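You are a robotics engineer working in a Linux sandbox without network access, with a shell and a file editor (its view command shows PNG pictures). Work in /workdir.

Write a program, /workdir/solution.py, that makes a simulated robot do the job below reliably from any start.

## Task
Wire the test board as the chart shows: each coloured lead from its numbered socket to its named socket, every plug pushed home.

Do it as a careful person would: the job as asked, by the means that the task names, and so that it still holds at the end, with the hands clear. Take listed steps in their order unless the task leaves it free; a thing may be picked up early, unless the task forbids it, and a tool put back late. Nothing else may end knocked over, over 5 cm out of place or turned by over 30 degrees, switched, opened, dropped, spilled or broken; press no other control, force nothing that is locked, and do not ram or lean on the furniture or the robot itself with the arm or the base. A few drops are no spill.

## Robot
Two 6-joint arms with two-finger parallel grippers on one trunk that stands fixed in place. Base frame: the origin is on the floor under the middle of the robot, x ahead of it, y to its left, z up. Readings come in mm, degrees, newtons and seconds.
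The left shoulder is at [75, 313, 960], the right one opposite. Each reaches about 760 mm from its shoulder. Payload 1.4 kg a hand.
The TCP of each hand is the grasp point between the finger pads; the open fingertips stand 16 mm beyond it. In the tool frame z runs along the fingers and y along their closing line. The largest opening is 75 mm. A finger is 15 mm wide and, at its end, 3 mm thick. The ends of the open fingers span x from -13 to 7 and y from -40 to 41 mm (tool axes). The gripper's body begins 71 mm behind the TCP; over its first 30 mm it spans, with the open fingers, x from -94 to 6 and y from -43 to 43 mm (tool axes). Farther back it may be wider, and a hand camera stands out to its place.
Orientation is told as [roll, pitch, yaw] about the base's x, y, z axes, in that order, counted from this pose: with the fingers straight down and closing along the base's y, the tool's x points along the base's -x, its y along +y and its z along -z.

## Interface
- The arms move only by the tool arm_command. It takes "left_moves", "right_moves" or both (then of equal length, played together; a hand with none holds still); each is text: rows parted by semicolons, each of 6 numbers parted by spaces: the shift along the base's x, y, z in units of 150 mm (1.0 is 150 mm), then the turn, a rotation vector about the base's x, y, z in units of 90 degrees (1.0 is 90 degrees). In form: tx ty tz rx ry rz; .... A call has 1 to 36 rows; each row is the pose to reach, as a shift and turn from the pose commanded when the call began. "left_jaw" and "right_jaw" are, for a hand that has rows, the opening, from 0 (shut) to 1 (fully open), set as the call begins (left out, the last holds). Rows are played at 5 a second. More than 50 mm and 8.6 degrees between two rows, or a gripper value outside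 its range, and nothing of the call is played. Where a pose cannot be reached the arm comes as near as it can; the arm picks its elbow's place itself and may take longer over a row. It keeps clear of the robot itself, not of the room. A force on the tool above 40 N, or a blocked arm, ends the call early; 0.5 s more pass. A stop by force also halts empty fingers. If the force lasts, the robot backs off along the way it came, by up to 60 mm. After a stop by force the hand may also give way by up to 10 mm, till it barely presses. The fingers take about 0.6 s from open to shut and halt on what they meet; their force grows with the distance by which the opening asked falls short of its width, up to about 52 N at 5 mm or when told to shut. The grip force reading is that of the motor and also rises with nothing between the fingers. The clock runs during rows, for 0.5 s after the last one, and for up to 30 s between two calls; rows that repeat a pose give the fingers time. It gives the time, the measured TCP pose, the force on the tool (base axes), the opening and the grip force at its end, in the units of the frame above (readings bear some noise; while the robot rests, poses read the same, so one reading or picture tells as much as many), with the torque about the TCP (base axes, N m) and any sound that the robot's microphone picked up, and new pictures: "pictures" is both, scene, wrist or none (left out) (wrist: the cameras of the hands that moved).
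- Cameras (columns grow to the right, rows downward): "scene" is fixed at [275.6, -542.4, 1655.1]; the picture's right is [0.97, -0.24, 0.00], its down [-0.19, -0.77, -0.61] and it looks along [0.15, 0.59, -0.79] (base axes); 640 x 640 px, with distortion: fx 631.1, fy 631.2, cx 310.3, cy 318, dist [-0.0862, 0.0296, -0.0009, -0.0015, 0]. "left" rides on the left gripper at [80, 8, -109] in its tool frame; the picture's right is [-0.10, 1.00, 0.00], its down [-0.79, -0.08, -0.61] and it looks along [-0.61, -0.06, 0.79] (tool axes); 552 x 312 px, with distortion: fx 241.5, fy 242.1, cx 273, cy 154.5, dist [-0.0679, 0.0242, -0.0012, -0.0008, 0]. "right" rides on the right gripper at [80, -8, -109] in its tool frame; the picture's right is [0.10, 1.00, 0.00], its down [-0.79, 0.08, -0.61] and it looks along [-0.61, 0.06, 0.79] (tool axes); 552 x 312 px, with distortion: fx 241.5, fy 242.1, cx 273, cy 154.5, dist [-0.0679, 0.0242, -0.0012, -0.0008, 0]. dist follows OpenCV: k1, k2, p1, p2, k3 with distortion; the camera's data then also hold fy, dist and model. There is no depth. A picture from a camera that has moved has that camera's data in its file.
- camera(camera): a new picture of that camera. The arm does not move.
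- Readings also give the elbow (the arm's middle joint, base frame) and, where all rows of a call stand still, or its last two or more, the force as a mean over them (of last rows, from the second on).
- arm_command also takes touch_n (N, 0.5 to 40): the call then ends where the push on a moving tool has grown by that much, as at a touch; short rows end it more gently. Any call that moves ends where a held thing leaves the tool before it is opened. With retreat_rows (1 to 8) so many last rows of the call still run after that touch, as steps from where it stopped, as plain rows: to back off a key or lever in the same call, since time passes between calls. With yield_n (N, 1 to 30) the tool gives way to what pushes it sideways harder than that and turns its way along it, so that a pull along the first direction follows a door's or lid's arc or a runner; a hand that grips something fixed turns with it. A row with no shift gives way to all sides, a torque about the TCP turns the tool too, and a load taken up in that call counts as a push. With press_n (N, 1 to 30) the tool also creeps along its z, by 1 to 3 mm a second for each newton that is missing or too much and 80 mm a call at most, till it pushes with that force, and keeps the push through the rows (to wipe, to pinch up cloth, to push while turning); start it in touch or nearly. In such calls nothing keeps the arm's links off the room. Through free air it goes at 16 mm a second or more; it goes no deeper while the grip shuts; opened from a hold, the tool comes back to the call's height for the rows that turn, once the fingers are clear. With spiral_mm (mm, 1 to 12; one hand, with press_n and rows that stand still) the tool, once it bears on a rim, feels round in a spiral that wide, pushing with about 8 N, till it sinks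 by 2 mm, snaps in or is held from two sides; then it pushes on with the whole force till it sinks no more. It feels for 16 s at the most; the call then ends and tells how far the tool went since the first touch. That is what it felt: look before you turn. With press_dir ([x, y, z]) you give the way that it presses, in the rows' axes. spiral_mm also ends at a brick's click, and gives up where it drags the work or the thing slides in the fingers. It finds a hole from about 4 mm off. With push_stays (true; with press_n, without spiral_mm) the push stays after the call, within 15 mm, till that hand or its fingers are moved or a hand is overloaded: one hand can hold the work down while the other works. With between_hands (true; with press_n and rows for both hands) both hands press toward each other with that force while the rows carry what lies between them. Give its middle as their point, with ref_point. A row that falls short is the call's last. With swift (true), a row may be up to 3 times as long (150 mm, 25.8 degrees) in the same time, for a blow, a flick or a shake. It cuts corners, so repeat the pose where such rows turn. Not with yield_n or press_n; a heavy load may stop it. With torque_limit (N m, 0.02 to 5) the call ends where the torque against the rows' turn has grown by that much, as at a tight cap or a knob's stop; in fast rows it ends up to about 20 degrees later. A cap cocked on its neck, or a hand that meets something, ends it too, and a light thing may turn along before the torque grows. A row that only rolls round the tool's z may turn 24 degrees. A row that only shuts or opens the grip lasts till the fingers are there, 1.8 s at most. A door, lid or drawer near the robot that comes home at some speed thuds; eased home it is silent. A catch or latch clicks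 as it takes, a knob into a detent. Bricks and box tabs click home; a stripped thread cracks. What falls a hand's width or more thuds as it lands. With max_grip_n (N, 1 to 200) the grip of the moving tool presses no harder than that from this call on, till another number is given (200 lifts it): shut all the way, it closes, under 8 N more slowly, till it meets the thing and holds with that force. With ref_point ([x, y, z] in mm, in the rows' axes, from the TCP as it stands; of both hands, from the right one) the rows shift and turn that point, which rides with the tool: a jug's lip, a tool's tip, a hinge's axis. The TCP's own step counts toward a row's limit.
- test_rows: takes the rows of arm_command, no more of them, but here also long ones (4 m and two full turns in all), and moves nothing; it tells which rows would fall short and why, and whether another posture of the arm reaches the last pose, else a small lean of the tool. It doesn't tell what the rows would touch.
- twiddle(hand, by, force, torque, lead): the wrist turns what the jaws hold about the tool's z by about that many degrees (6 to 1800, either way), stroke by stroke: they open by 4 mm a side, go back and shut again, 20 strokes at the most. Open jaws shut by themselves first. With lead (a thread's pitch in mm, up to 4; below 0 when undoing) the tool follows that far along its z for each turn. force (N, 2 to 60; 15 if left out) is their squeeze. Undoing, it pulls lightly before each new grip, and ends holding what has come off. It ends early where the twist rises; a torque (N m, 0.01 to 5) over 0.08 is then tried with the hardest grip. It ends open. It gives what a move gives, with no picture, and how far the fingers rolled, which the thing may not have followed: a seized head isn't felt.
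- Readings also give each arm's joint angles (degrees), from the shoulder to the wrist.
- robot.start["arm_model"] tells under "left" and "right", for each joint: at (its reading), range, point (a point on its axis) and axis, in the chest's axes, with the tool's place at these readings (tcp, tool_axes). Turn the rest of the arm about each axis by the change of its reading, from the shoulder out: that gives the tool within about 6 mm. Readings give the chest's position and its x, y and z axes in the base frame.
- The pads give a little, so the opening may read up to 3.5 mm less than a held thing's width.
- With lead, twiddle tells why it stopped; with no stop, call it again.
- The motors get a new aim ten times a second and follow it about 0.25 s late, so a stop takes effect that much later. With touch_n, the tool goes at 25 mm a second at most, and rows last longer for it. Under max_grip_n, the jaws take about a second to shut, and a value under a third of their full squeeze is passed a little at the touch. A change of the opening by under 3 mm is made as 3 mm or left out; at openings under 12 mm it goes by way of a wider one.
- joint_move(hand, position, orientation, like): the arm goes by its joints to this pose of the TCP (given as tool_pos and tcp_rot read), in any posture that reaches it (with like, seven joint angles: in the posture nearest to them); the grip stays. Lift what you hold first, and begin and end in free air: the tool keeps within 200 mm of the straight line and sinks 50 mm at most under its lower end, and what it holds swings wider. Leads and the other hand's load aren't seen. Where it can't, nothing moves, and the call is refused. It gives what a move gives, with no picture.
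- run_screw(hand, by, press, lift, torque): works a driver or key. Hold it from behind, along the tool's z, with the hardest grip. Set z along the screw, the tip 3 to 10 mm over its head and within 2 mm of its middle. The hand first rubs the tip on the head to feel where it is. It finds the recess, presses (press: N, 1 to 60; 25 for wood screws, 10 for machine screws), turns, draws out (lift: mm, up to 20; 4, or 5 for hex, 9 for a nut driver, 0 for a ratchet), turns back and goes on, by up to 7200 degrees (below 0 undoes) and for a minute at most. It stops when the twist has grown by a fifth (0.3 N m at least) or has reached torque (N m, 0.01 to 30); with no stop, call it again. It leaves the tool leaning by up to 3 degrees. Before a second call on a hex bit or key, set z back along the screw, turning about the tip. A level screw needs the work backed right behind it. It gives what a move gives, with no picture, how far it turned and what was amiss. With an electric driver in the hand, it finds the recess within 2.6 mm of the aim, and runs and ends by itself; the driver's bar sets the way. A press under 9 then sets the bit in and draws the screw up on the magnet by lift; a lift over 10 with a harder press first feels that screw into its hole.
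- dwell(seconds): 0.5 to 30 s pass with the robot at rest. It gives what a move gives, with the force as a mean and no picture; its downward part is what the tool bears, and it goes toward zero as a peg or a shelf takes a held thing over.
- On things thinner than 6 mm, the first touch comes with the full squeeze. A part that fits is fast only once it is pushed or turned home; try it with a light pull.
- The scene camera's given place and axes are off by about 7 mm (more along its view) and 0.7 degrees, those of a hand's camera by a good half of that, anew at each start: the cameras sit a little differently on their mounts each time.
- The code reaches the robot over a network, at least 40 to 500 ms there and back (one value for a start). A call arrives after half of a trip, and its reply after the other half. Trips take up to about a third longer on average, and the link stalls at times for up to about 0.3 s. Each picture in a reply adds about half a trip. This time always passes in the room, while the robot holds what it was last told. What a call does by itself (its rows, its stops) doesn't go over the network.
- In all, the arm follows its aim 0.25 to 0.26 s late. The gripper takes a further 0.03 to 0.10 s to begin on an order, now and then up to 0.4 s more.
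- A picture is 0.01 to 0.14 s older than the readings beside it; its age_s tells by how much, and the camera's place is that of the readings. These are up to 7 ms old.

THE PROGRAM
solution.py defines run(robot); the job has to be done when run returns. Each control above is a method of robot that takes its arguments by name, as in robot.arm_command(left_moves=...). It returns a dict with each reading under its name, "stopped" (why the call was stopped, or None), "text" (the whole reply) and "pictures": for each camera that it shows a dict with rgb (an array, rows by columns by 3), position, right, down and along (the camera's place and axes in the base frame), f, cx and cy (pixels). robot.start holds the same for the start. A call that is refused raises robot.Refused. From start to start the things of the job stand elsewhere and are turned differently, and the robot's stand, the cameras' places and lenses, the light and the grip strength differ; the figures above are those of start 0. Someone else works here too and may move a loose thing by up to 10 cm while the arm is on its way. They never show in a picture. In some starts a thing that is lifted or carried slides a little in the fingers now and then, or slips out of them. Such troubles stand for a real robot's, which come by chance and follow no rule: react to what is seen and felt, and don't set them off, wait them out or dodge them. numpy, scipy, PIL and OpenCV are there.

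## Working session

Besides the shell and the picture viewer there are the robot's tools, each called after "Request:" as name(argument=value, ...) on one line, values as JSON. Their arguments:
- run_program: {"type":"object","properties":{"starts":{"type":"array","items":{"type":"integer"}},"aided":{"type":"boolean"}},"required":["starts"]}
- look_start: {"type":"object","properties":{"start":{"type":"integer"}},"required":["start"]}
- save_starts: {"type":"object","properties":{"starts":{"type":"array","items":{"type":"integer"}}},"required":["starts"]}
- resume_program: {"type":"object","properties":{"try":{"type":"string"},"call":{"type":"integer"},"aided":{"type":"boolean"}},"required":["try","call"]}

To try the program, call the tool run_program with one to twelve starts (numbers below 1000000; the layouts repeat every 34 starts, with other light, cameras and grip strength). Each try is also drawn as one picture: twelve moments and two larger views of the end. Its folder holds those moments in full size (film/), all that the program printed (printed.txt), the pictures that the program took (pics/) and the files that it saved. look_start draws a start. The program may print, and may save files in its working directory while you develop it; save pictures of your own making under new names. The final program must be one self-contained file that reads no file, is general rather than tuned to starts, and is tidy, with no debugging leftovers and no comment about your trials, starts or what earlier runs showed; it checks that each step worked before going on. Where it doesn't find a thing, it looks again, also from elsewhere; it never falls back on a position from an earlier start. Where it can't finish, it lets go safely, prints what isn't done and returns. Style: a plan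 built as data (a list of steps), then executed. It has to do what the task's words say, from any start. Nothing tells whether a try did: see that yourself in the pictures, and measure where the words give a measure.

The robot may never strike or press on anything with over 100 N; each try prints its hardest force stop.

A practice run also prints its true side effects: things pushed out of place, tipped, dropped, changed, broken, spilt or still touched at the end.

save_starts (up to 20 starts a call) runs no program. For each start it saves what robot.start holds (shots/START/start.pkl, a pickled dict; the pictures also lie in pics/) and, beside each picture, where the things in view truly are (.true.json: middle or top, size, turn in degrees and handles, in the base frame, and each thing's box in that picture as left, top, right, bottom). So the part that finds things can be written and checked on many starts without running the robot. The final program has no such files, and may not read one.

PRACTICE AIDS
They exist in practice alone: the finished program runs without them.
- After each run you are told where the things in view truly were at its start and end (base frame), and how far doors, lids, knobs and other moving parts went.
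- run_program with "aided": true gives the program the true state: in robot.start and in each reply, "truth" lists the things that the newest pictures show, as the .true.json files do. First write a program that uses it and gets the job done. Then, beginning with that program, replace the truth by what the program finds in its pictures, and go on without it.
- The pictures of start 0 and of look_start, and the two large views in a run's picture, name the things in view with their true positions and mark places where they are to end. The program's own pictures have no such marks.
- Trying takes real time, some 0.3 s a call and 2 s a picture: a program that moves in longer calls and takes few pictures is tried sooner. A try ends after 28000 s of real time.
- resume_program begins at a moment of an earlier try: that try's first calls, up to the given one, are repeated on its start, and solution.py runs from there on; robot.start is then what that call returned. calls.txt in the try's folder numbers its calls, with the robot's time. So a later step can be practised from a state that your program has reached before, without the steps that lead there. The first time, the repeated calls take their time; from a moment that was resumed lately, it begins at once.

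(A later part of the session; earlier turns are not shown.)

```bash
cd /workdir; cat src/f_job.py src/g_pick.py
```

```text
# ---------------------------------------------------------------- holding a plug
# A hold is the plug's pose in the tool's frame. The plugging hand holds a plug by its neck, the helper by its
# front, so that one can pass it to the other. A hold by the rear only serves to pass it to the helper.

PAD_CORNERS = np.array([(5.5, 0, -15), (5.5, 0, 16), (-8, 0, 16), (-13, 0, 6), (-26.5, 0, -14.5)])
PAD = np.concatenate([np.linspace(a, b, 30) for a, b in zip(PAD_CORNERS, PAD_CORNERS[1:])])
PAD_MIDDLE = np.array([-2.5, 0.0, 11.0])
GRIP_FORCE = 30.0
WIDE_SIDE, NARROW_SIDE = (14.3, 16.3), (12.4, 14.3)  # the opening that is read
WIDTHS = {"neck": WIDE_SIDE, "rear": (12.4, 21.0), "front": (8.5, 16.3)}


def hold_by(part, slant, depth):
    """The hold with the plug's tip slanted from the fingers toward the camera, and the fingertips depth past its axis."""
    tip = ry(slant) @ UP
    R = np.c_[[0, 1, 0], np.cross(tip, [0, 1, 0]), tip]
    past, along = PAD @ R[:, 1] * np.sign(slant), PAD @ tip
    axis = past.max() - depth
    near = np.abs(past - axis) < 3
    shoulder = along[near].min() + 5 if part == "front" else along[near].max() + 10
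    return Pose(R @ [0, axis * np.sign(slant), shoulder], R)


def slant_of(hold):
    return np.degrees(np.arctan2(hold.R[0, 2], hold.R[2, 2]))


def squared(hold):
    """A hold as the shut fingers make it: the plug midway between them and flat against their pads."""
    tip = unit(hold.R[:, 2] * [1, 0, 1])
    wide = np.array([0.0, np.sign(hold.R[1, 0]), 0.0])
    return Pose(hold.p * [1, 0, 1], np.c_[wide, np.cross(tip, wide), tip])


def grasp_of(plug, hold, flip=0):
    """The tool pose that has a plug, or that plug turned by flip about its axis, in a hold."""
    return compose(Pose(plug.p, plug.R @ rz(flip)), inverse(hold))


def pad_span(hold):
    """From where to where along a held plug, counted from its shoulder, the pads cross its axis."""
    pad = place(inverse(hold), PAD)
    off = dist(pad[:, :2])
    return np.percentile(pad[off < off.min() + 3, 2], [0, 100])


def crosswise(hold):
    """Whether the fingers are on the plug's wide faces."""
    return abs(hold.R[1, 0]) < 0.7


# ---------------------------------------------------------------- the job's state

BOARD_BOX = ((WOOD[0, 0], WOOD[0, 1], -15.0), (WOOD[1, 0], WOOD[1, 1], 55.0))
UPRIGHT = np.array([[0.0, 1.0, 0.0], [1.0, 0.0, 0.0], [0.0, 0.0, -1.0]])  # a seated plug's axes in the board's frame
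CABLE_LENGTH, BEND_RADIUS = 309.0, 18.0
SHORTEST_SPAN = 110.0  # between two hands; with less, the cable winds round their fingers
CLOSE_WORK = dict(board=100, table=100, hands=100)


class Job:
    """The bench as it was found, and how far the work has got."""

    def __init__(self, arms):
        self.arms = arms
        self.board = self.chart = self.leads = None
        self.views = []  # pictures of the table
        self.grips = {}  # for each hand that holds the lead in work: by which part of a plug
        self.holds = {}  # and how
        self.lead = None  # the lead in work
        self.seated = set()
        arms.slack = self.slack

    def set_board(self, board):
        self.board = board
        self.arms.boxes["board"] = (board, *BOARD_BOX)

    def set_chart(self, chart):
        self.chart = chart
        self.arms.boxes["chart"] = (chart, *CHART_CARD)

    def board_in(self, view):
        """The board as a picture shows it, if clearly, which takes out what is left of that arm's errors."""
        seen, support = fit_board(view, self.board, 2.0)
        return seen if support > 30 else self.board

    def plug_at(self, socket):
        return compose(self.board, Pose(mouth(socket), UPRIGHT))

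    def ends_in(self, lead):
        return [socket for socket in (lead.named, lead.numbered) if socket in self.seated]

    def over_board(self, point, margin=0.0):
        x, y, _ = place(inverse(self.board), point)
        return WOOD[0, 0] - margin < x < WOOD[1, 0] + margin and abs(y) < WOOD[1, 1] + margin

    def plug_of(self, hand):
        return compose(self.arms.pose(hand), self.holds[hand])

    def slack(self, poses):
        """How much of the cable is to spare with the hands at these poses."""
        ends = [compose(poses[hand], hold) for hand, hold in self.holds.items()]
        ends += [self.plug_at(socket) for socket in self.ends_in(self.lead)] if ends else []
        if len(ends) < 2:
            return np.inf
        span = place(ends[1], BOOT_END * UP) - place(ends[0], BOOT_END * UP)
        bends = np.arccos(np.clip([-ends[0].R[:, 2] @ unit(span), ends[1].R[:, 2] @ unit(span)], -1, 1))
        spare = CABLE_LENGTH - dist(span) - BEND_RADIUS * (bends - np.sin(bends)).sum()
        return min(spare, dist(span) - SHORTEST_SPAN) if len(self.holds) == 2 else spare

    def has_plug(self, hand, part):
        low, high = WIDTHS[part]
        return low < self.arms.width(hand) < high

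    def check_grips(self):
        for hand, part in self.grips.items():
            if not self.has_plug(hand, part):
                raise Failed(f"the plug has slipped in the {hand} hand")

    def move(self, goals, **options):
        if not self.arms.move(goals, **options):
            raise Failed("a move was stopped")
        self.check_grips()

    def travel(self, goals, step=30.0, **nearer):
        self.arms.travel(goals, step, **nearer)
        self.check_grips()

    def take(self, hand, part, plug):
        """Shuts a hand on a plug, and tells whether it has it."""
        hold = squared(compose(inverse(self.arms.pose(hand)), plug))
        width = self.arms.grip(hand, 0.0, GRIP_FORCE, 7)
        if self.has_plug(hand, part):
            on_edge = NARROW_SIDE[0] < width < NARROW_SIDE[1]
            self.grips[hand], self.holds[hand] = part, Pose(hold.p, hold.R @ rz(90 * on_edge))
        return hand in self.grips

    def let_go(self, hand, width=34.0, back=0.0):
        self.grips.pop(hand, None)
        self.holds.pop(hand, None)
        self.arms.arm[hand].hanging = np.zeros(3)
        self.arms.grip(hand, width)
        if back:
            ways = [shifted(backed(self.arms.aim(hand), back * share), up * UP) for share in (1, 0.7, 0.4) for up in (0, 20, 40)]
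            self.arms.move({hand: max(ways, key=lambda pose: min(self.arms.margin({hand: pose}, CLOSE_WORK), 10))}, step=18)

    def watch(self, hand, **doubts):
        """Looks how the plug sits in a hand; gives the picture."""
        view = self.arms.look(hand)
        plug = held_plug(view, self.arms.pose(hand), self.holds[hand], **doubts)
        if plug.support < 15:
            raise Failed("the plug is not where it was in the fingers")
        self.holds[hand] = plug.pose
        return view


def backed(pose, by):
    return shifted(pose, -by * pose.R[:, 2])


def turned(pose, angle, about):
    """A pose swung about the vertical through a point."""
    return Pose(about + rz(angle) @ (pose.p - about), rz(angle) @ pose.R)


def facing(hand, point, turn, tilt, roll=0.0):
    """A tool pose at a point, its fingers turned by turn from straight away from the shoulder, toward the other arm."""
    return Pose(np.array(point, float), pointing(heading(point - shoulder(hand)) - SIDE[hand] * turn, tilt) @ rz(roll))


def liked(options):
    """Options that begin with their cost, the cheapest first and without it; those of endless cost are left out."""
    return [rest for cost, *rest in sorted(options, key=lambda option: option[0]) if cost < np.inf]


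def strain(arms, hand, pose):
    """A cost for a pose: how near it is to the joints' limits, and how far from where the arm is."""
    room = arms.arm[hand].room(pose)
    if room < 3:
        return np.inf
    return 2 * max(25 - room, 0) + dist(joints(hand, pose)[0], joints(hand, arms.aim(hand))[0]) / 8


def reach_in(job, hand, grasp, by):
    """Goes the last of the way to a grasp, from by before it, allowing for the arm's sag."""
    arms = job.arms
    job.move({hand: shifted(grasp, arms.aim(hand).p - arms.pose(hand).p)}, step=by / 3, rest=2)
    arms.settle(hand, grasp, 1.0, 2)


# ---------------------------------------------------------------- picking a lead off the table

BESIDE_BOARD = [(-130, 250), (20, 250), (170, 250)]
ON_BOARD = [(70, 80), (-90, 80)]
FARTHER_OFF = [(-130, 380), (40, 380), (200, 330), (110, 140), (0, 0), (-130, 140)]


def table_view(job, hand, target, distance):
    view = look_down(job.arms, hand, np.r_[target[:2], TABLE_Z], distance)
    view.cover_box(job.chart, CHART_CARD[0], np.r_[0, CHART_CARD[1][1:]])
    return view


def scan_table(job, places):
    """Takes pictures of places beside the board's middle, on both sides."""
    job.views = []
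    for hand in HANDS:
        for x, y in places:
            job.views.append(table_view(job, hand, place(job.board, [x, SIDE[hand] * y, 0]), 300))
        job.arms.travel({hand: HOME[hand]})


def nearer_hand(job, point):
    return "left" if point[1] > job.board.p[1] / 2 else "right"


def plugs_about(job, view, colour, middle, half, on_board):
    """The plugs of one colour that lie about a place: on the table, and if asked for, on the board."""
    plugs = [plug for plug in lying_plugs(view, colour, middle, half, TABLE_Z)
             if not job.over_board(place(plug.pose, PLUG_MIDDLE), -5)]
    for z in (BOARD_Z, BOARD_Z + SOCKET_Z) if on_board else ():
        plugs += [plug for plug in lying_plugs(view, colour, middle, half, z, rough=True) if job.over_board(plug.pose.p, 20)]
    return sorted(plugs, key=lambda plug: -plug.support)


def find_lying(job, colour):
    """The plugs of a lead, as they lie now; looks all over the table and the board if they aren't where they were."""
    for places in (None, BESIDE_BOARD + ON_BOARD, FARTHER_OFF):
        if places:
            scan_table(job, places)
        seen = [plug for view in job.views for plug in plugs_about(job, view, colour, place(job.board, [30, 0, 0]), (330, 480), places)]
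        for point in [plug.pose.p for plug in sorted(seen, key=lambda plug: -plug.support)[:2]]:
            hand = nearer_hand(job, point)
            job.arms.travel({OTHER[hand]: HOME[OTHER[hand]]})
            view = table_view(job, hand, point, 240)
            plugs = plugs_about(job, view, colour, point, (150, 150), False) or plugs_about(job, view, colour, point, (150, 150), True)
            if plugs:
                return [plug.pose for plug in plugs[:2]]
    raise Failed("it was not found")


def level(plug):
    """A lying plug's pose made exactly flat, its y up."""
    tip = unit(plug.R[:, 2] * [1, 1, 0])
    return plug_at(place(plug, PLUG_MIDDLE), tip, np.cross(UP, tip))


def table_grasp(plug, part, slant, skew):
    """The tool pose that takes a lying plug, with the fingers turned by skew from square to it."""
    grasp = grasp_of(level(plug), hold_by(part, slant, 4.5), 180 * (slant > 0))
    return turned(grasp, skew, place(grasp, PAD_MIDDLE))


def leeway(job, plug):
    """How much nearer than usual the fingers come to things at a lying plug."""
    return dict(table=20, board=70 if job.over_board(plug.p, 25) else 20)


def plan_pick(job, hand, plugs, part):
    """Which plug to take and how, or None; a hold by the front needs fingers that are nearly square to the plug."""
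    exact = part == "front"
    slants = (-65, -75, -60, -85, 90, 100, 110, 80) + (() if exact else (-55, -50, -44, 120, 130, 136))
    skews = (0, 6, -6, 12, -12) if exact else (0, 12, -12, 24, -24, 35, -35, 42, -42)
    ways = liked((3 * slants.index(slant) + abs(skew) + 2 * k + 30 * job.over_board(plug.p, 25), plug, slant, skew)
                 for k, plug in enumerate(plugs) for slant in slants for skew in skews)
    most, choice = 0.0, None
    for way in ways:
        grasp = table_grasp(way[0], part, *way[1:])
        room = min(job.arms.margin({hand: pose}, leeway(job, way[0])) for pose in (grasp, above(grasp)))
        if room > most:
            most, choice = room, way
        if most > 16:
            break
    return choice


def above(grasp):
    return shifted(backed(grasp, 35), 20 * UP)


def grip_lying(job, hand, colour, part, plug, slant, skew):
    """Takes a plug where it lies."""
    arms = job.arms
    arms.grip(hand, 30.0 + abs(skew) / 3, rows=1)
    arms.travel({hand: above(table_grasp(plug, part, slant, skew))}, **leeway(job, plug))
    for doubt in (7, 2):
        closer = plug_near(arms.look(hand), plug, colour, doubt, 5.0 * job.over_board(plug.p, 5))
        if not closer:
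            raise Failed("it is not where it was seen")
        plug = closer.pose
        grasp = table_grasp(plug, part, slant, skew)
        if doubt > 2:
            job.move({hand: shifted(grasp, 18 * UP)}, step=20, rest=3)
    arms.settle(hand, shifted(grasp, 18 * UP), 1.0, 1)
    reach_in(job, hand, grasp, 18)
    if not job.take(hand, part, turned(plug, skew, place(grasp, PAD_MIDDLE))):
        raise Failed("its plug was missed")


def bring_nearer(job, hand, colour, plugs):
    """Moves a plug to where the hand can take it squarely; gives the plugs as they lie then."""
    arms, way = job.arms, plan_pick(job, hand, plugs, "rear")
    if not way:
        raise Failed("it is out of reach")
    grip_lying(job, hand, colour, "rear", *way)
    start, plug = arms.aim(hand), job.plug_of(hand)
    options = []
    for x, y, turn in itertools.product((-20, 20, -60), (260, 300), range(-60, 61, 15)):
        laid = Pose(place(job.board, [x, SIDE[hand] * y, -8]), rz(turn) @ plug.R)
        options.append((abs(turn) + strain(arms, hand, table_grasp(laid, "front", -65, 0)), grasp_of(laid, job.holds[hand])))
    goal = arms.best(([{hand: pose}] for pose, in liked(options)), enough=16, table=20, board=15)[0][hand]
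    job.move({hand: shifted(start, 40 * UP)}, step=15)
    job.travel({hand: shifted(goal, 40 * UP)}, step=20, board=30)
    job.move({hand: shifted(goal, 2 * UP)}, step=12, rest=1)
    job.let_go(hand, back=50)
    return [plug.pose for plug in plugs_about(job, table_view(job, hand, goal.p, 240), colour, goal.p, (150, 150), False)[:2]]


def hoist(job, hand):
    """Lifts a lead straight up, and shakes off any other that has caught on it."""
    arms, start = job.arms, job.arms.aim(hand)
    job.move({hand: shifted(start, 60 * UP)}, step=12)
    for z, nearest in ((1000.0, 260.0), (1260.0, 380.0)):
        tops = [start.p + share * (shoulder(hand) - start.p) for share in (0, 0.1, 0.2, -0.2, 0.3, -0.4)]
        tops = [np.array([max(x, nearest), y, z]) for x, y, _ in tops]
        job.travel(*arms.best([{hand: pose}] for top in tops for pose in easy_on_cable(job, hand, top, -UP)[:3]), step=25, board=30)
    strokes = [(0, 0, 25), (0, 0, -22)] * 3 + [(0, 20, 20), (0, -20, -18)] * 2 + [(0, 0, 0)] * 3
    arms.play({hand: [shifted(arms.aim(hand), stroke) for stroke in strokes]}, swift=True)
    job.check_grips()
    arms.arm[hand].hanging = -LEAD_LENGTH * UP


def pick_up(job, step):
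    """Takes a lead by one plug: the helper by its front, or the plugging hand as it can."""
    lead, plugging = step.lead, step.hand
    plugs = find_lying(job, lead.colour)
    near = plugging if job.over_board(plugs[0].p, 25) else nearer_hand(job, plugs[0].p)
    parts = {plugging: "rear", OTHER[plugging]: "front"}
    for hand in (near, OTHER[near]):
        way = plan_pick(job, hand, plugs, parts[hand])
        if way:
            break
    else:
        hand = nearer_hand(job, plugs[0].p)
        way = plan_pick(job, hand, bring_nearer(job, hand, lead.colour, plugs), parts[hand])
        if not way:
            raise Failed("it could not be brought within reach")
    job.arms.travel({OTHER[hand]: HOME[OTHER[hand]]})
    grip_lying(job, hand, lead.colour, parts[hand], *way)
    hoist(job, hand)


def put_down(job, hand):
    """Lays what a hand holds of a lead out on the table, or on the board if its other end is plugged in."""
    arms, s, anchors = job.arms, SIDE[hand], job.ends_in(job.lead)
    job.grips.pop(hand, None)
    if anchors:
        stops = [(place(job.board, [-90, mouth(anchors[0])[1] + s * 40, 60]), (1, 0, 1))]
    else:
        x, y = max(job.board.p[0] - 90, 310), job.board.p[1]
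        stops = [((x + 170, y + s * 400, 1160), -UP), ((x + 130, y + s * 360, 950), (1, s, -2)), ((x, y + s * 260, 790), (2, s, 0))]
    for count, (stop, way) in enumerate(stops):
        arms.arm[hand].hanging = -LEAD_LENGTH * UP * (count == 0 and not anchors)
        arms.travel(*arms.best(([{hand: pose}] for pose in easy_on_cable(job, hand, np.array(stop), way)), enough=12), step=25)
    job.let_go(hand, back=60)
```

```bash
cd /workdir; cat src/h_pass.py src/j_plan.py
```

```text
# ---------------------------------------------------------------- passing a plug from hand to hand

LEAD_LENGTH = 365.0  # from the fingers to the plug that hangs from them
STAGE = np.array([420.0, 0.0, 1320.0])  # where a lead is hung from: between the arms, high over the board
LEAST_CROSS_SLANT = 90
SHARPEST_BEND = 125  # a cable that bends further comes back between plug and finger
SIDELONG = np.array([90, 75, 102, 60])  # rolls of the plugging hand that let a cable fall over its inner finger


def bend(hold, pose, way):
    """How far the cable has to bend, from a hand at this pose, to run a given way."""
    return np.degrees(np.arccos(np.clip(-pose.R @ hold.R[:, 2] @ unit(way), -1, 1)))


def easy_on_cable(job, hand, point, way, rolls=range(-120, 121, 30)):
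    """Poses of a hand at a point, first the easy ones in which its cable leaves the given way."""
    poses = [facing(hand, point, *angles) for angles in itertools.product(range(-60, 61, 20), (20, 40, 60, 80, 95, 110), rolls)]
    return [pose for pose, in liked((strain(job.arms, hand, pose) + bend(job.holds[hand], pose, way) / 2, pose) for pose in poses)]


def meeting_points(job, taker):
    """Places for the hands to meet at: high enough for a lead to hang free, or within reach of its seated end."""
    anchors = job.ends_in(job.lead)
    if not anchors:
        return [STAGE - [x, 0, z] for z in (60, 100, 140) for x in (0, 40, -40)]
    anchor = job.plug_at(anchors[0]).p
    points = [anchor + [x, y, z] for x in (-100, -60, -140, -20, 20) for y in range(-160, 161, 40) for z in (190, 160, 130)]
    return sorted((point for point in points if dist(point, anchor) < 240),
                  key=lambda point: dist(point, [440, 20 * SIDE[taker], 1000]))[:20]


def meeting(job, taker, wanted, rolls):
    """Poses of both hands in which the taker has the giver's plug in the wanted hold."""
    arms, giver = job.arms, OTHER[taker]
    given = job.holds[giver]
    flips = [flip for flip in (0, 180) if (given.R @ rz(flip))[2, :2] @ wanted.R[2, :2] < 0.15]
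    options = []
    for rank, point in enumerate(meeting_points(job, taker)):
        for angles in itertools.product(range(-30, 91, 12), range(0, 121, 12), rolls):
            grasp = facing(taker, point, *angles)
            sag = bend(wanted, grasp, -UP)
            cost = 3 * rank + sag / 2 + strain(arms, taker, grasp) if sag < SHARPEST_BEND else np.inf
            holds = [grasp_of(compose(grasp, wanted), given, flip) for flip in flips if cost < np.inf]
            options += [(cost + strain(arms, giver, hold), hold, grasp) for hold in holds]
        if sum(option[0] < 110 for option in options) > 30:
            break
    return arms.best(([{giver: hold, taker: backed(grasp, by)} for by in (0, 70)] for hold, grasp in liked(options)),
                     at_least=14, hands=30)[0]


def hand_over(job, taker, part, wanted, rolls):
    """One hand takes the plug that the other holds, which then lets go."""
    arms, giver = job.arms, OTHER[taker]
    job.watch(giver, across=1.5, along=3.0, slant=8.0)
    across, (rear, front) = crosswise(job.holds[giver]) != crosswise(wanted), pad_span(job.holds[giver])
    opening, away = 26.0 if across else 30.0, 1 if part == "neck" else -1
    wanted = backed(wanted, -np.clip(-rear - 5 + 2 * across, 0, 5) if part == "neck" else np.clip(front + 10, 0, 3))
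    arms.grip(taker, opening, rows=1)
    poses = meeting(job, taker, wanted, rolls)
    job.travel({giver: poses[giver], taker: backed(poses[taker], 70)}, step=25)
    job.watch(giver, slant=4.0)
    for more in (0.0, 1.5, 3.0):
        plug = job.plug_of(giver)
        flip = min((0, 180), key=lambda flip: angle_of(grasp_of(plug, wanted, flip).R @ poses[taker].R.T))
        for doubt, depth, by in ((14, 4.0, 25), (3, 2.0, 0)):
            seen = plug_near(arms.look(taker), plug, job.lead.colour, doubt, depth, 2.0)
            if not seen:
                raise Failed("the plug was not seen in the other hand")
            plug = seen.pose
            grasp = grasp_of(backed(plug, away * more), wanted, flip)
            if by:
                job.move({taker: backed(grasp, by)}, step=20, rest=3)
        reach_in(job, taker, grasp, 25)
        if job.take(taker, part, plug):
            hanging = arms.arm[giver].hanging
            job.let_go(giver, opening, back=70)
            arms.arm[taker].hanging = hanging
            return job.check_grips()
        job.let_go(taker, opening, back=60)
    raise Failed("the plug could not be handed over")


def give_to_helper(job, step):
    wanted = hold_by("front", 95, 6)
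    hand_over(job, OTHER[step.hand], "front", Pose(wanted.p, wanted.R @ rz(90 * crosswise(job.holds[step.hand]))), range(-105, 106, 15))


def take_from_helper(job, step):
    rolls = range(-105, 106, 15) if job.ends_in(step.lead) else SIDE[step.hand] * np.arange(0, 106, 15)
    hand_over(job, step.hand, "neck", step.hold, rolls)
    if job.ends_in(step.lead):
        job.travel({OTHER[step.hand]: HOME[OTHER[step.hand]]})


# ---------------------------------------------------------------- catching the hanging end

def hang_lead(job, hand, swing):
    """The plugging hand holds its lead up, swung round by about this much; gives where the other plug should hang."""
    arms = job.arms
    arms.arm[hand].hanging = -LEAD_LENGTH * UP
    poses = easy_on_cable(job, hand, STAGE + [0, 20 * SIDE[hand], 0], -UP, SIDE[hand] * SIDELONG)
    if swing:
        poses.sort(key=lambda pose: angle_of(pose.R @ (rz(swing) @ arms.aim(hand).R).T))
    job.travel(*arms.best(([{hand: pose}] for pose in poses), hands=200), step=25)
    return place(job.plug_of(hand), (BOOT_END - BEND_RADIUS) * UP) - (CABLE_LENGTH + 5) * UP


def face_hanging(job, hand, middle, turns, back):
    """Turns a hand's camera on a place in the air, from one of several sides; gives the turn that it took."""
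    poses = [(turn, facing(hand, middle, turn, tilt)) for tilt in (75, 85, 60) for turn in turns]
    poses = [(turn, Pose(pose.p - pose.R @ [-0.2 * back, 0, back], pose.R)) for turn, pose in poses]
    goal = job.arms.best([{hand: pose}] for _, pose in poses)[0]
    job.travel(goal)
    return next(turn for turn, pose in poses if pose is goal[hand])


def still_plug(job, hand, middle, half):
    """Watches a hanging plug until it has stopped swinging; gives the last picture and the plug, or None for it."""
    sights = []
    for count in range(14):
        view = job.arms.look(hand)
        plug = hanging_plug(view, job.lead.colour, middle, half)
        if not plug:
            break
        sights.append(unit(place(plug.pose, PLUG_MIDDLE) - view.pose.p))
        if count % 2 == 0:
            time.sleep(job.arms.chance.uniform(0, 0.4))
        elif dist(*sights[-2:]) * dist(plug.pose.p, view.pose.p) < 1.2:
            break
        else:
            job.arms.wait(5.0)
    return view, plug


def find_hanging(job, hand, middle):
    """Finds the hanging plug from two sides."""
    job.arms.grip(hand, OPEN, rows=1)
    for turns, higher, back in (((-30, 45), 15, 100), ((45, -30), 30, 130), ((5, 25), 110, 130)):
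        first_turn = face_hanging(job, hand, middle + higher * UP, turns, back)
        view, first = still_plug(job, hand, middle + higher * UP, (0.7 * back, 0.45 * back))
        if first:
            near = place(first.pose, PLUG_MIDDLE)
            face_hanging(job, hand, near, [turn for turn in (10, 20, 0, 45, -30) if abs(turn - first_turn) > 28], 55)
            views = [view, job.arms.look(hand)]
            second = hanging_plug(views[1], job.lead.colour, near, (20, 25))
            if second:
                return plug_from(views, [first.pose, second.pose])
    raise Failed("the hanging plug was not found")


def hanging_grasp(job, hand, plug):
    """The tool pose that takes a hanging plug by its front. Across its narrow side, the fingers must not point down it."""
    grasps = [(abs(slant - 100) / 2 + flip % 180 / 5, grasp_of(plug, hold_by("front", slant, 8), flip))
              for flip in range(0, 360, 90) for slant in range(LEAST_CROSS_SLANT if flip % 180 else 76, 121, 7)]
    grasps = liked((cost + strain(job.arms, hand, grasp), grasp) for cost, grasp in grasps)
    return job.arms.best(([{hand: backed(grasp, by)} for by in (0, 60)] for grasp, in grasps), hands=100)[0][hand]


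def catch(job, step):
    """The helper takes the plug that hangs from the plugging hand, which turns the lead if that doesn't work."""
    arms, holder, hand = job.arms, step.hand, OTHER[step.hand]
    for swing in SIDE[holder] * np.array([0, 50, 45, -130, 45]):
        plug = find_hanging(job, hand, hang_lead(job, holder, swing))
        arms.arm[holder].hanging = place(plug, PLUG_MIDDLE) - arms.pose(holder).p
        try:
            grasp = hanging_grasp(job, hand, plug)
        except Failed:
            job.let_go(hand, OPEN, back=50)
            continue
        arms.grip(hand, 40.0, rows=1)
        job.travel({hand: backed(grasp, 60)}, hands=25)
        job.move({hand: backed(grasp, 28)}, step=20, rest=3)
        closer = plug_near(arms.look(hand), plug, step.lead.colour, 6, 1.0)
        if closer:
            reach_in(job, hand, compose(compose(closer.pose, inverse(plug)), grasp), 28)
            if job.take(hand, "front", closer.pose) and arms.width(hand) > NARROW_SIDE[0] and (
                    not crosswise(job.holds[hand]) or slant_of(job.holds[hand]) > LEAST_CROSS_SLANT - 6):
                arms.arm[holder].hanging = np.zeros(3)
                aside = easy_on_cable(job, holder, STAGE + [0, 110 * SIDE[holder], -130], -UP, SIDE[holder] * SIDELONG)
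                return job.travel(*arms.best([{holder: pose}] for pose in aside), step=25)
        job.let_go(hand, 40.0, back=100)
    raise Failed("the hanging plug could not be taken")


# ---------------------------------------------------------------- the plan

# A step is due when so many ends of its lead are plugged in, and the hands hold it by just these parts.
# Its hand is the plugging hand, which is to bring a plug to the socket in that hold.
Step = namedtuple("Step", "action lead hand socket hold ends grips")

FAILURES_PER_LEAD = 9
SLANTS = (35, 40, 30, 45, 25, 50, 20)


def neck_hold(job, hand, socket):
    """The hold in which a hand has most ease at a socket, and the room that it has there."""
    options = []
    for slant in SLANTS:
        hold = hold_by("neck", slant, 8)
        high, low = (tool_for(job.board, mouth(socket) + z * UP, hold) for z in (45, -TIP_LENGTH))
        rooms = [job.arms.margin({hand: pose}, CLOSE_WORK) for pose in (high, low, backed(low, 40))]
        options.append((hold, min(CLEAR, 4 * job.arms.arm[hand].room(pressing(hand, low, -25 * UP)), *rooms)))
    return max(options, key=lambda option: option[1])


def plugging_hand(job, lead):
    """The hand that reaches a lead's sockets better."""
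    def cost(hand):
        sockets = (lead.named, lead.numbered)
        return sum(abs(job.plug_at(socket).p[1] - shoulder(hand)[1]) - 20 * neck_hold(job, hand, socket)[1] for socket in sockets)

    return min(HANDS, key=cost)


def make_plan(job):
    """The steps for all leads, from the ends of the board toward its middle; the last two of each undo mishaps."""
    plan = []
    for lead in sorted(job.leads, key=lambda lead: -abs(mouth(lead.named)[1]) - abs(mouth(lead.numbered)[1])):
        hand = plugging_hand(job, lead)
        helper = OTHER[hand]
        first, second = ((lead, hand, socket, neck_hold(job, hand, socket)[0]) for socket in (lead.named, lead.numbered))
        plan += [Step(pick_up, *first, 0, {}),
                 Step(give_to_helper, *first, 0, {hand: "rear"}),
                 Step(take_from_helper, *first, 0, {helper: "front"}),
                 Step(catch, *first, 0, {hand: "neck"}),
                 Step(plug_in, *first, 0, {hand: "neck", helper: "front"}),
                 Step(take_from_helper, *second, 1, {helper: "front"}),
                 Step(plug_in, *second, 1, {hand: "neck"}),
                 Step(give_to_helper, *second, 1, {hand: "rear"}),
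                 Step(pull_out, *first, 1, {})]
    return plan


def regroup(job, plugging, let_all_go):
    """After a failure: backs the hands off, and frees those that have no good hold."""
    arms = job.arms
    for hand in (plugging, OTHER[plugging]):
        if hand in job.grips and (let_all_go or not job.has_plug(hand, job.grips[hand])):
            if arms.width(hand) > 1.5 and OTHER[hand] not in job.grips:
                try:
                    put_down(job, hand)
                except Failed:
                    pass
            job.let_go(hand)
        elif hand not in job.grips:
            job.let_go(hand)
    for hand in HANDS:
        if hand not in job.grips:
            withdraw(job, hand)


def withdraw(job, hand):
    """Takes an empty hand home, first back out of any tight place."""
    arms = job.arms
    for _ in range(4):
        here = arms.aim(hand)
        if arms.margin({hand: here}) > 15:
            break
        ways = [shifted(backed(here, back), up * UP) for back, up in ((40, 0), (30, 25), (0, 40), (15, -30))]
        arms.move({hand: max(ways, key=lambda pose: arms.margin({hand: pose}))}, step=15)
    try:
        arms.travel({hand: HOME[hand]})
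    except Failed:
        pass


def execute(job, plan):
    """Runs whichever step is due first, until none is."""
    failures = {lead: [] for lead in job.leads}
    while True:
        step = next((step for step in plan if len(failures[step.lead]) < FAILURES_PER_LEAD
                     and (step.ends, step.grips) == (len(job.ends_in(step.lead)), job.grips)), None)
        if step is None:
            return
        job.lead = step.lead
        try:
            step.action(job, step)
        except Failed as reason:
            print(f"{step.lead.colour} lead: {reason}")
            failed = failures[step.lead]
            failed.append(step.action)
            regroup(job, step.hand, failed[-2:] == [step.action] * 2 or len(failed) == FAILURES_PER_LEAD)


def run(robot):
    job = Job(Arms(robot))
    job.set_board(survey(job.arms))
    chart, job.leads = study_chart(job.arms, job.board)
    job.set_chart(chart)
    scan_table(job, BESIDE_BOARD)
    execute(job, make_plan(job))
    for hand in HANDS:
        withdraw(job, hand)
    for lead in job.leads:
        if len(job.ends_in(lead)) < 2:
            print(f"not done: the {lead.colour} lead")
```

```bash
cd /workdir; cat src/i_plug.py src/dev.py
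```

```text
# ---------------------------------------------------------------- plugging in

TIP_LENGTH = TIP_END[2]
STEP_DOWN = 0.7


def pressing(hand, pose, force):
    """The aim that makes the soft joints put this force on the fingertips without giving way."""
    q = joints(hand, pose)[0]
    tool, axes, places = forward(hand, q)
    torque = (axes * np.cross(place(tool, [-6, 0, 12]) - places, force)).sum(1) / 1000
    return forward(hand, q + np.degrees(torque / JOINT_STIFFNESS))[0]


def tool_for(board, tip, hold):
    """The tool pose that has the held plug upright, the end of its tip at this point of the board."""
    return grasp_of(compose(board, Pose(tip + TIP_LENGTH * UP, UPRIGHT)), hold, 180 * (hold.R[1, 0] < 0))


def carry(job, hand, poses):
    """Takes the plugging hand to the first of its poses; the helper, if it holds the lead, stays within reach of them all."""
    arms, helper, goals = job.arms, OTHER[hand], {hand: poses[0]}
    if helper in job.grips:
        offsets = [(-30, 160, 190), (10, 160, 190), (-30, 190, 160), (-80, 170, 160), (20, 200, 140), (-30, 120, 220)]
        points = [poses[-1].p + [x, SIDE[helper] * y, z] for x, y, z in offsets]
        goals[helper] = arms.best(([{helper: other, hand: pose} for pose in poses] for point in points
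                                   for other in easy_on_cable(job, helper, point, poses[0].p + 60 * UP - point)[:8]),
                                  enough=min(CLEAR, 4 * arms.arm[hand].room(*poses)) - 1, board=100)[0][helper]
    job.travel(goals, step=25, board=30)


def lower(job, hand, board, point, heights):
    """Lowers the tip on a point of the board, step by step; gives the height at which it bears, or None.

    It always comes the same way, so that the joints' friction puts it off by the same amount.
    """
    def at(height):
        return tool_for(board, point + height * UP, job.holds[hand])

    arms = job.arms
    way = [at(height) for height in (15, 15, *np.linspace(12, heights[0], 4), heights[0])]
    arms.play({hand: [shifted(arms.aim(hand), (way[0].p - arms.aim(hand).p) * UP)] + way})
    free = arms.readings[hand + "_contact_force"][2]
    for height in heights[1:]:
        job.move({hand: at(height)}, rest=1)
        if arms.readings[hand + "_contact_force"][2] > free + 3:
            return height
    return None


def footing(job, hand):
    """Where on the board the tip stands. The picture gives the line of sight, the touch gives the rest."""
    view = job.watch(hand)
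    frame = inverse(job.board_in(view))
    eye, tip = place(frame, [view.pose.p, place(job.plug_of(hand), TIP_LENGTH * UP)])
    return eye + (tip - eye) * (SOCKET_Z - 0.3 - eye[2]) / (tip[2] - eye[2])


def feel_for_opening(job, hand, board, hole):
    """Sets the tip down beside an opening to learn where it is, then taps for the opening; tells whether it has sunk in."""
    hold, beside = job.holds[hand], hole + [0, 5 * SIDE[hand], 0]
    level = lower(job, hand, board, beside, np.arange(5, -6, -STEP_DOWN))
    if level is None:
        return False
    miss = (footing(job, hand) - beside) * [1, 1, 0]
    job.holds[hand] = hold
    heights = level + np.r_[3.5, STEP_DOWN * np.arange(1, -3, -1)]
    return dist(miss) < 9 and any(lower(job, hand, board, hole - miss + [x, 0, 0], heights) is None for x in (0, 1.4, -1.4, 2.8, -2.8))


def push_home(job, hand):
    """Pushes a plug on, deeper and harder while keeping it from jamming sideways; tells whether it snapped home."""
    arms, start, deeper, force = job.arms, job.arms.pose(hand), 2.0, 7.0
    while deeper < 18 and force < 38:
        job.move({hand: pressing(hand, shifted(start, -deeper * UP), -force * UP)}, step=20, rest=2)
        felt = arms.readings[hand + "_contact_force"]
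        if "snap" in arms.readings["text"]:
            job.move({hand: pressing(hand, shifted(start, -8.3 * UP), -2 * UP)}, step=20, rest=1)
            return True
        if dist(felt) > 29:
            break
        sideways = np.clip(np.dot(felt, job.board.R[:, 0]), -6, 6)
        deeper, force = deeper + 1.6 + 0.2 * sideways, force + 2.4 - 0.3 * sideways
    job.move({hand: shifted(start, -2 * UP)}, step=20)
    return False


def clear_socket(job, hand, board, hole):
    """Sweeps any cable off a socket with the plug's tip."""
    for start, end in (((-13, 0), (13, 0)), ((0, -14), (0, 14))):
        low, high = ([tool_for(board, hole + [*at, z], job.holds[hand]) for at in (start, end)] for z in (1.5, 12))
        job.move({hand: high[0]}, step=15)
        job.arms.settle(hand, low[0], 0.7, 2)
        job.move({hand: shifted(job.arms.aim(hand), low[1].p - low[0].p)}, step=6, rest=1)
        job.move({hand: high[1]}, step=15)


def plug_in(job, step):
    """Finds the socket with the tip, pushes the plug home and lets go of it."""
    lead, hand, socket = step.lead, step.hand, step.socket
    arms, hole, board = job.arms, mouth(socket), job.board
    carry(job, hand, [tool_for(board, hole + z * UP, job.holds[hand]) for z in (45, -TIP_LENGTH)])
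    arms.grip(hand, 0.0)
    for doubt in (1.5, 3.0, 5.0):
        job.move({hand: tool_for(board, hole + 15 * UP, job.holds[hand])}, step=12, rest=2)
        board = job.board_in(job.watch(hand, across=1.0, along=3.0, slant=doubt))
        if feel_for_opening(job, hand, board, hole) and push_home(job, hand):
            job.seated.add(socket)
            job.let_go(hand, 28.0, back=80)
            return check_socket(job, hand, lead, socket)
        job.move({hand: shifted(arms.pose(hand), 14 * UP)}, step=8)
        clear_socket(job, hand, board, hole)
    job.grips[hand] = "rear"
    raise Failed("its plug did not go home")


# ---------------------------------------------------------------- plugs that are in

def seen_in(job, view, colour, socket):
    """The plug that a picture shows in a socket, and how far it stands above home; None if it shows none."""
    board = job.board_in(view)
    home = compose(board, Pose(mouth(socket), UPRIGHT))
    plug = plug_near(view, home, colour, 3.0, 0.5, 2.0)
    return plug and (plug.pose, place(inverse(board), plug.pose.p)[2] - SOCKET_Z)


def check_socket(job, hand, lead, socket):
    seen_in(job, job.arms.look(hand), lead.colour, socket)


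def grip_seated(job, lead, hand, socket, hold):
    arms, plug = job.arms, job.plug_at(socket)
    arms.grip(hand, 28.0, rows=1)
    grasp = grasp_of(plug, hold)
    arms.travel({hand: shifted(backed(grasp, 40), 50 * UP)}, board=30)
    job.move({hand: backed(grasp, 40)}, step=20, rest=3)
    seen = seen_in(job, arms.look(hand), lead.colour, socket)
    if not seen:
        job.seated.discard(socket)
        raise Failed("its plug is no longer in its socket")
    reach_in(job, hand, grasp_of(seen[0], hold), 40)
    if not job.take(hand, "neck", seen[0]):
        raise Failed("its plug was missed")


def pull_out(job, step):
    """Takes a lead that is in at one end only out again, to begin anew with it."""
    arms, lead, hand, socket = job.arms, step.lead, step.hand, job.ends_in(step.lead)[0]
    arms.travel({OTHER[hand]: HOME[OTHER[hand]]})
    grip_seated(job, lead, hand, socket, step.hold)
    start = arms.pose(hand)
    for higher, force in zip(np.arange(2, 22, 2), np.arange(3, 33, 3)):
        job.move({hand: pressing(hand, shifted(start, higher * UP), force * UP)}, step=15, rest=2)
        if "pop" in arms.readings["text"]:
            break
    job.seated.discard(socket)
    job.move({hand: shifted(start, 30 * UP)}, step=20)
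    hoist(job, hand)


# ---- development hooks (not in the final file)
import pickle, time
def fmt(x):
    if isinstance(x,Pose): return str(np.round(x.p,1).tolist())+str(np.round(np.degrees(rotvec(x.R)),1).tolist())
    if isinstance(x,np.ndarray): return np.round(x,1).tolist()
    if isinstance(x,(float,np.floating)): return round(float(x),2)
    return x
def log(*a):
    with open('log.txt','a') as f: print(*[fmt(x) for x in a],file=f)
def rpy(R): return Rotation.from_matrix(R@DOWN).as_euler('xyz',degrees=True)
_play,_look=Arms.play,Arms.look
_n=[0]
def play(s,paths,opening=None,**o):
    ok=_play(s,paths,opening,**o); r=s.readings
    for h in paths:
        log('  mv',h[0],'t',r['t'],s.pose(h).p,rpy(s.pose(h).R),'err',s.pose(h).p-paths[h][-1].p,'F',r.get(h+'_mean force',r[h+'_contact_force']),'w',s.width(h),(r['stopped'] or '')[:90],[l[:150] for l in r['text'].split('\n') if not l.startswith(('left_','right_','t:','chest')) and 'joints allow' not in l and 'stopped' not in l] or '')
    r.pop('left_mean force',None); r.pop('right_mean force',None)
    return ok
def look(s,h):
    v=_look(s,h); _n[0]+=1; v.n=_n[0]
    pickle.dump(dict(s.readings,hand=h,white=v.white,cam=tuple(v.pose),tools={k:tuple(s.pose(k)) for k in HANDS}),open('v%03d.pkl'%_n[0],'wb'))
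    log('  look',h[0],_n[0],[(t['name'],t['centre'],t['yaw'],t['tilt']) for t in s.readings.get('truth',[]) if 'plug' in t['name'] and t['centre'][2]>765 and abs(t['centre'][2]-788.4)>1] or '')
    return v
Arms.play,Arms.look=play,look
def spy(name,show):
    f=globals()[name]
    def g(*a,**k):
        t=time.process_time(); r=f(*a,**k); log(name,'%.1fs'%(time.process_time()-t),*show(r,*a)); return r
    globals()[name]=g
spy('seek_board',lambda r,*a:r)
spy('calibrate',lambda r,arms,s:(r,s[-1].hand,arms.arm[s[-1].hand].offset,arms.arm[s[-1].hand].mount.p,'res',np.array([dist(compose(compose(arms.arm[x.hand].true(x.read),arms.arm[x.hand].mount),x.board).p,r.p) for x in s])))
def restore(robot,f):
    b,arm,sent=pickle.load(open('/workdir/runs/'+f,'rb')); a=Arms(robot)
    for h in HANDS:
        vars(a.arm[h]).update(arm[h]); a.arm[h].mount=Pose(*arm[h]['mount']); a.arm[h].seen_mount=Pose(*arm[h]['seen_mount']); a.sent[h]=Pose(*sent[h])
    return a,Pose(*b)
def store(a,b,f='state.pkl'):
    pickle.dump((tuple(b),{h:vars(a.arm[h])|{k:tuple(getattr(a.arm[h],k)) for k in ('mount','seen_mount')} for h in HANDS},{h:tuple(a.sent[h]) for h in HANDS}),open(f,'wb'))
def tru(v,colour):
    return [(t['centre'],t['yaw'],t['tilt']) for t in getattr(v,'truth',[]) if t['name']==colour+' plug']
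def desc(p): return (place(p,PLUG_MIDDLE),'wide',round(wrap(heading(p.R[:,0]),180)),'lean',round(np.degrees(np.arccos(-p.R[2,2]))))
spy('hanging_plug',lambda r,view,colour,middle,half:('exp',middle)+((r.support,place(r.pose,PLUG_MIDDLE)) if r else ('NONE',)))
spy('plug_from',lambda r,v,p:desc(r))
spy('plug_near',lambda r,v,g,*a:(r.support,'d',r.pose.p-g.p,'turn',angle_of(r.pose.R@g.R.T))+desc(r.pose) if r else ('NONE',))
spy('plan_pick',lambda r,job,hand,plugs,part:(hand,part)+((r[0].p,r[1:]) if r else ('NONE',)))
spy('meeting',lambda r,job,taker,*a:sum([(h,r[h].p,rpy(r[h].R),job.arms.arm[h].room(r[h])) for h in HANDS],())+('margin',job.arms.margin(r,dict(hands=40))))
spy('lying_plugs',lambda r,v,c,*a:(c,[(int(p.support),place(p.pose,PLUG_MIDDLE).round().tolist(),round(heading(p.pose.R[:,2]))) for p in r]))
spy('held_plug',lambda r,v,tool,*a:(r.support,r.pose.p,'slant',slant_of(r.pose),'lean',np.degrees(np.arccos(-(tool.R@r.pose.R)[2,2])),'centre',place(compose(tool,r.pose),[0,0,-11.5])))
spy('read_chart',lambda r,*a:(r[0],np.isnan(r[1][...,0]).sum()))
def pack(x):
    if isinstance(x,Pose): return ('Pose',x.p,x.R)
    if isinstance(x,Socket): return ('Socket',*x)
    if isinstance(x,Lead): return ('Lead',x.colour,pack(x.numbered),pack(x.named))
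    if isinstance(x,(View,Arm,Job)): return (type(x).__name__,{k:pack(v) for k,v in vars(x).items() if k!='arms'})
    if isinstance(x,dict): return {k:pack(v) for k,v in x.items()}
    if isinstance(x,(list,set,tuple)): return (type(x).__name__,[pack(v) for v in x])
    return x
def unpack(x):
    if isinstance(x,dict): return {k:unpack(v) for k,v in x.items()}
    if not isinstance(x,tuple): return x
    if x[0] in('Pose','Socket','Lead'): return globals()[x[0]](*[unpack(v) for v in x[1:]])
    if x[0] in('list','set','tuple'): return dict(list=list,set=set,tuple=tuple)[x[0]](unpack(v) for v in x[1])
    o=object.__new__(globals()[x[0]]); vars(o).update(unpack(x[1])); return o
_calls=[0]
class Counted:
    def __init__(s,r): s.r=r; s.start=r.start; s.Refused=r.Refused
    def __getattr__(s,k):
        def f(**a): _calls[0]+=1; return getattr(s.r,k)(**a)
        return f
def keep(job,name=''):
    a=job.arms; log('KEEP',name,'call',_calls[0],'real',time.strftime('%H:%M:%S'),'t',a.readings['t'],job.grips)
    job.adrift=a.adrift; pickle.dump(pack([job,a.arm,a.sent,a.boxes,_calls[0],_n[0]]),open('job%04d.pkl'%_calls[0],'wb'))
def again(robot,run,call):
    a=Arms(Counted(robot)); job,a.arm,a.sent,a.boxes,_calls[0],_n[0]=unpack(pickle.load(open('/workdir/runs/%s/job%04d.pkl'%(run,call),'rb'))); job.arms=a; a.slack=job.slack; a.adrift=getattr(job,"adrift",set())
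    return job
spy('lower',lambda r,job,hand,board,point,h:('at',point-mouth(min((Socket(a,b) for a in (0,1) for b in range(8)),key=lambda s:dist(mouth(s),point))),'bears',r))
spy('footing',lambda r,*a:(r-mouth(min((Socket(a,b) for a in (0,1) for b in range(8)),key=lambda s:dist(mouth(s),r))),))
spy('push_home',lambda r,*a:(r,))
def guarded(f):
    def run(robot):
        try: f(robot)
        except Exception as e:
            import traceback; log('FAILED',traceback.format_exc()[-700:])
    return run
class Enough(Exception): pass
_fails=[0]; MAXFAIL=3
_print=print
def print(*a,**k):
    if k: _print(*a,**k)
def stepped(name):
    f=globals()[name]
    def g(job,step):
        lead=step.lead; keep(job,'%s %s %s'%(name,lead.colour,step.hand))
        if _fails[0]>=MAXFAIL: raise Enough()
        try: return f(job,step)
        except Failed as e:
            _fails[0]+=1
            import traceback; log('STEPFAIL',name,lead.colour,e,[x.name for x in traceback.extract_tb(e.__traceback__)[1:]]); raise
    globals()[name]=g
for n in 'pick_up give_to_helper catch plug_in take_from_helper pull_out'.split(): stepped(n)
spy('seen_in',lambda r,job,v,c,s:(c,tuple(s),r and r[1]))
spy('put_down',lambda r,job,h:(h,))
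spy('clear_socket',lambda r,*a:())
spy('fit_board',lambda r,v,g,*a:(r[1],'d',r[0].p-g.p) if a==(2.0,) else ('[]',))
_run=run
def finish(job):
    for h in HANDS: withdraw(job,h)
    log('END',[(l.colour,len(job.ends_in(l))) for l in job.leads],'t',job.arms.readings['t'],time.strftime('%H:%M:%S'))
def overview(job):
    h='left' if job.board.p[1]>0 else 'right'
    job.arms.travel({h:aimed_at(place(job.board,[50,0,30]),pointing(0,25),300)},board=30); job.arms.look(h); job.arms.travel(HOME)
_execute=execute
def execute(job,plan):
    log('PLAN',[(s.lead.colour[:2],s.hand[0],round(slant_of(s.hold))) for s in plan if s.action is plug_in])
    try: _execute(job,plan)
    except Enough: return
    keep(job,'end'); finish(job); overview(job)
def resume(robot,run,call):
    job=again(robot,run,call); a=job.arms; kept=dict(a.sent),job.holds,{h:a.arm[h].hanging for h in HANDS}
    job.holds={}
    for h in HANDS: a.sent[h]=a.arm[h].command(HOME[h]); a.arm[h].hanging=np.zeros(3)
    plan=make_plan(job); a.sent,job.holds=kept[:2]
    for h in HANDS: a.arm[h].hanging=kept[2][h]
    execute(job,sorted(plan,key=lambda s:s.lead!=job.lead) if job.grips else plan)
run=guarded(lambda robot:_run(Counted(robot)))
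def which(robot):
    import glob,re
    best=None
    for f in sorted(glob.glob('/workdir/runs/*/log.txt'))[-150:]:
        for l in open(f):
            if l.startswith('KEEP'):
                m=re.search(r'call (\d+) real \S+ t (\S+)',l)
                if m and abs(float(m[2])-robot.start['t'])<0.6:
                    run=f.split('/')[-2]; sent=unpack(pickle.load(open('/workdir/runs/%s/job%04d.pkl'%(run,int(m[1])),'rb')))[2]
                    d=sum(dist(sent[h].p,robot.start[h+'_tool_pos']) for h in HANDS)
                    if best is None or d<=best[0]: best=(d,run,int(m[1]))
    log('RESUME',best)
    return best[1:]
```

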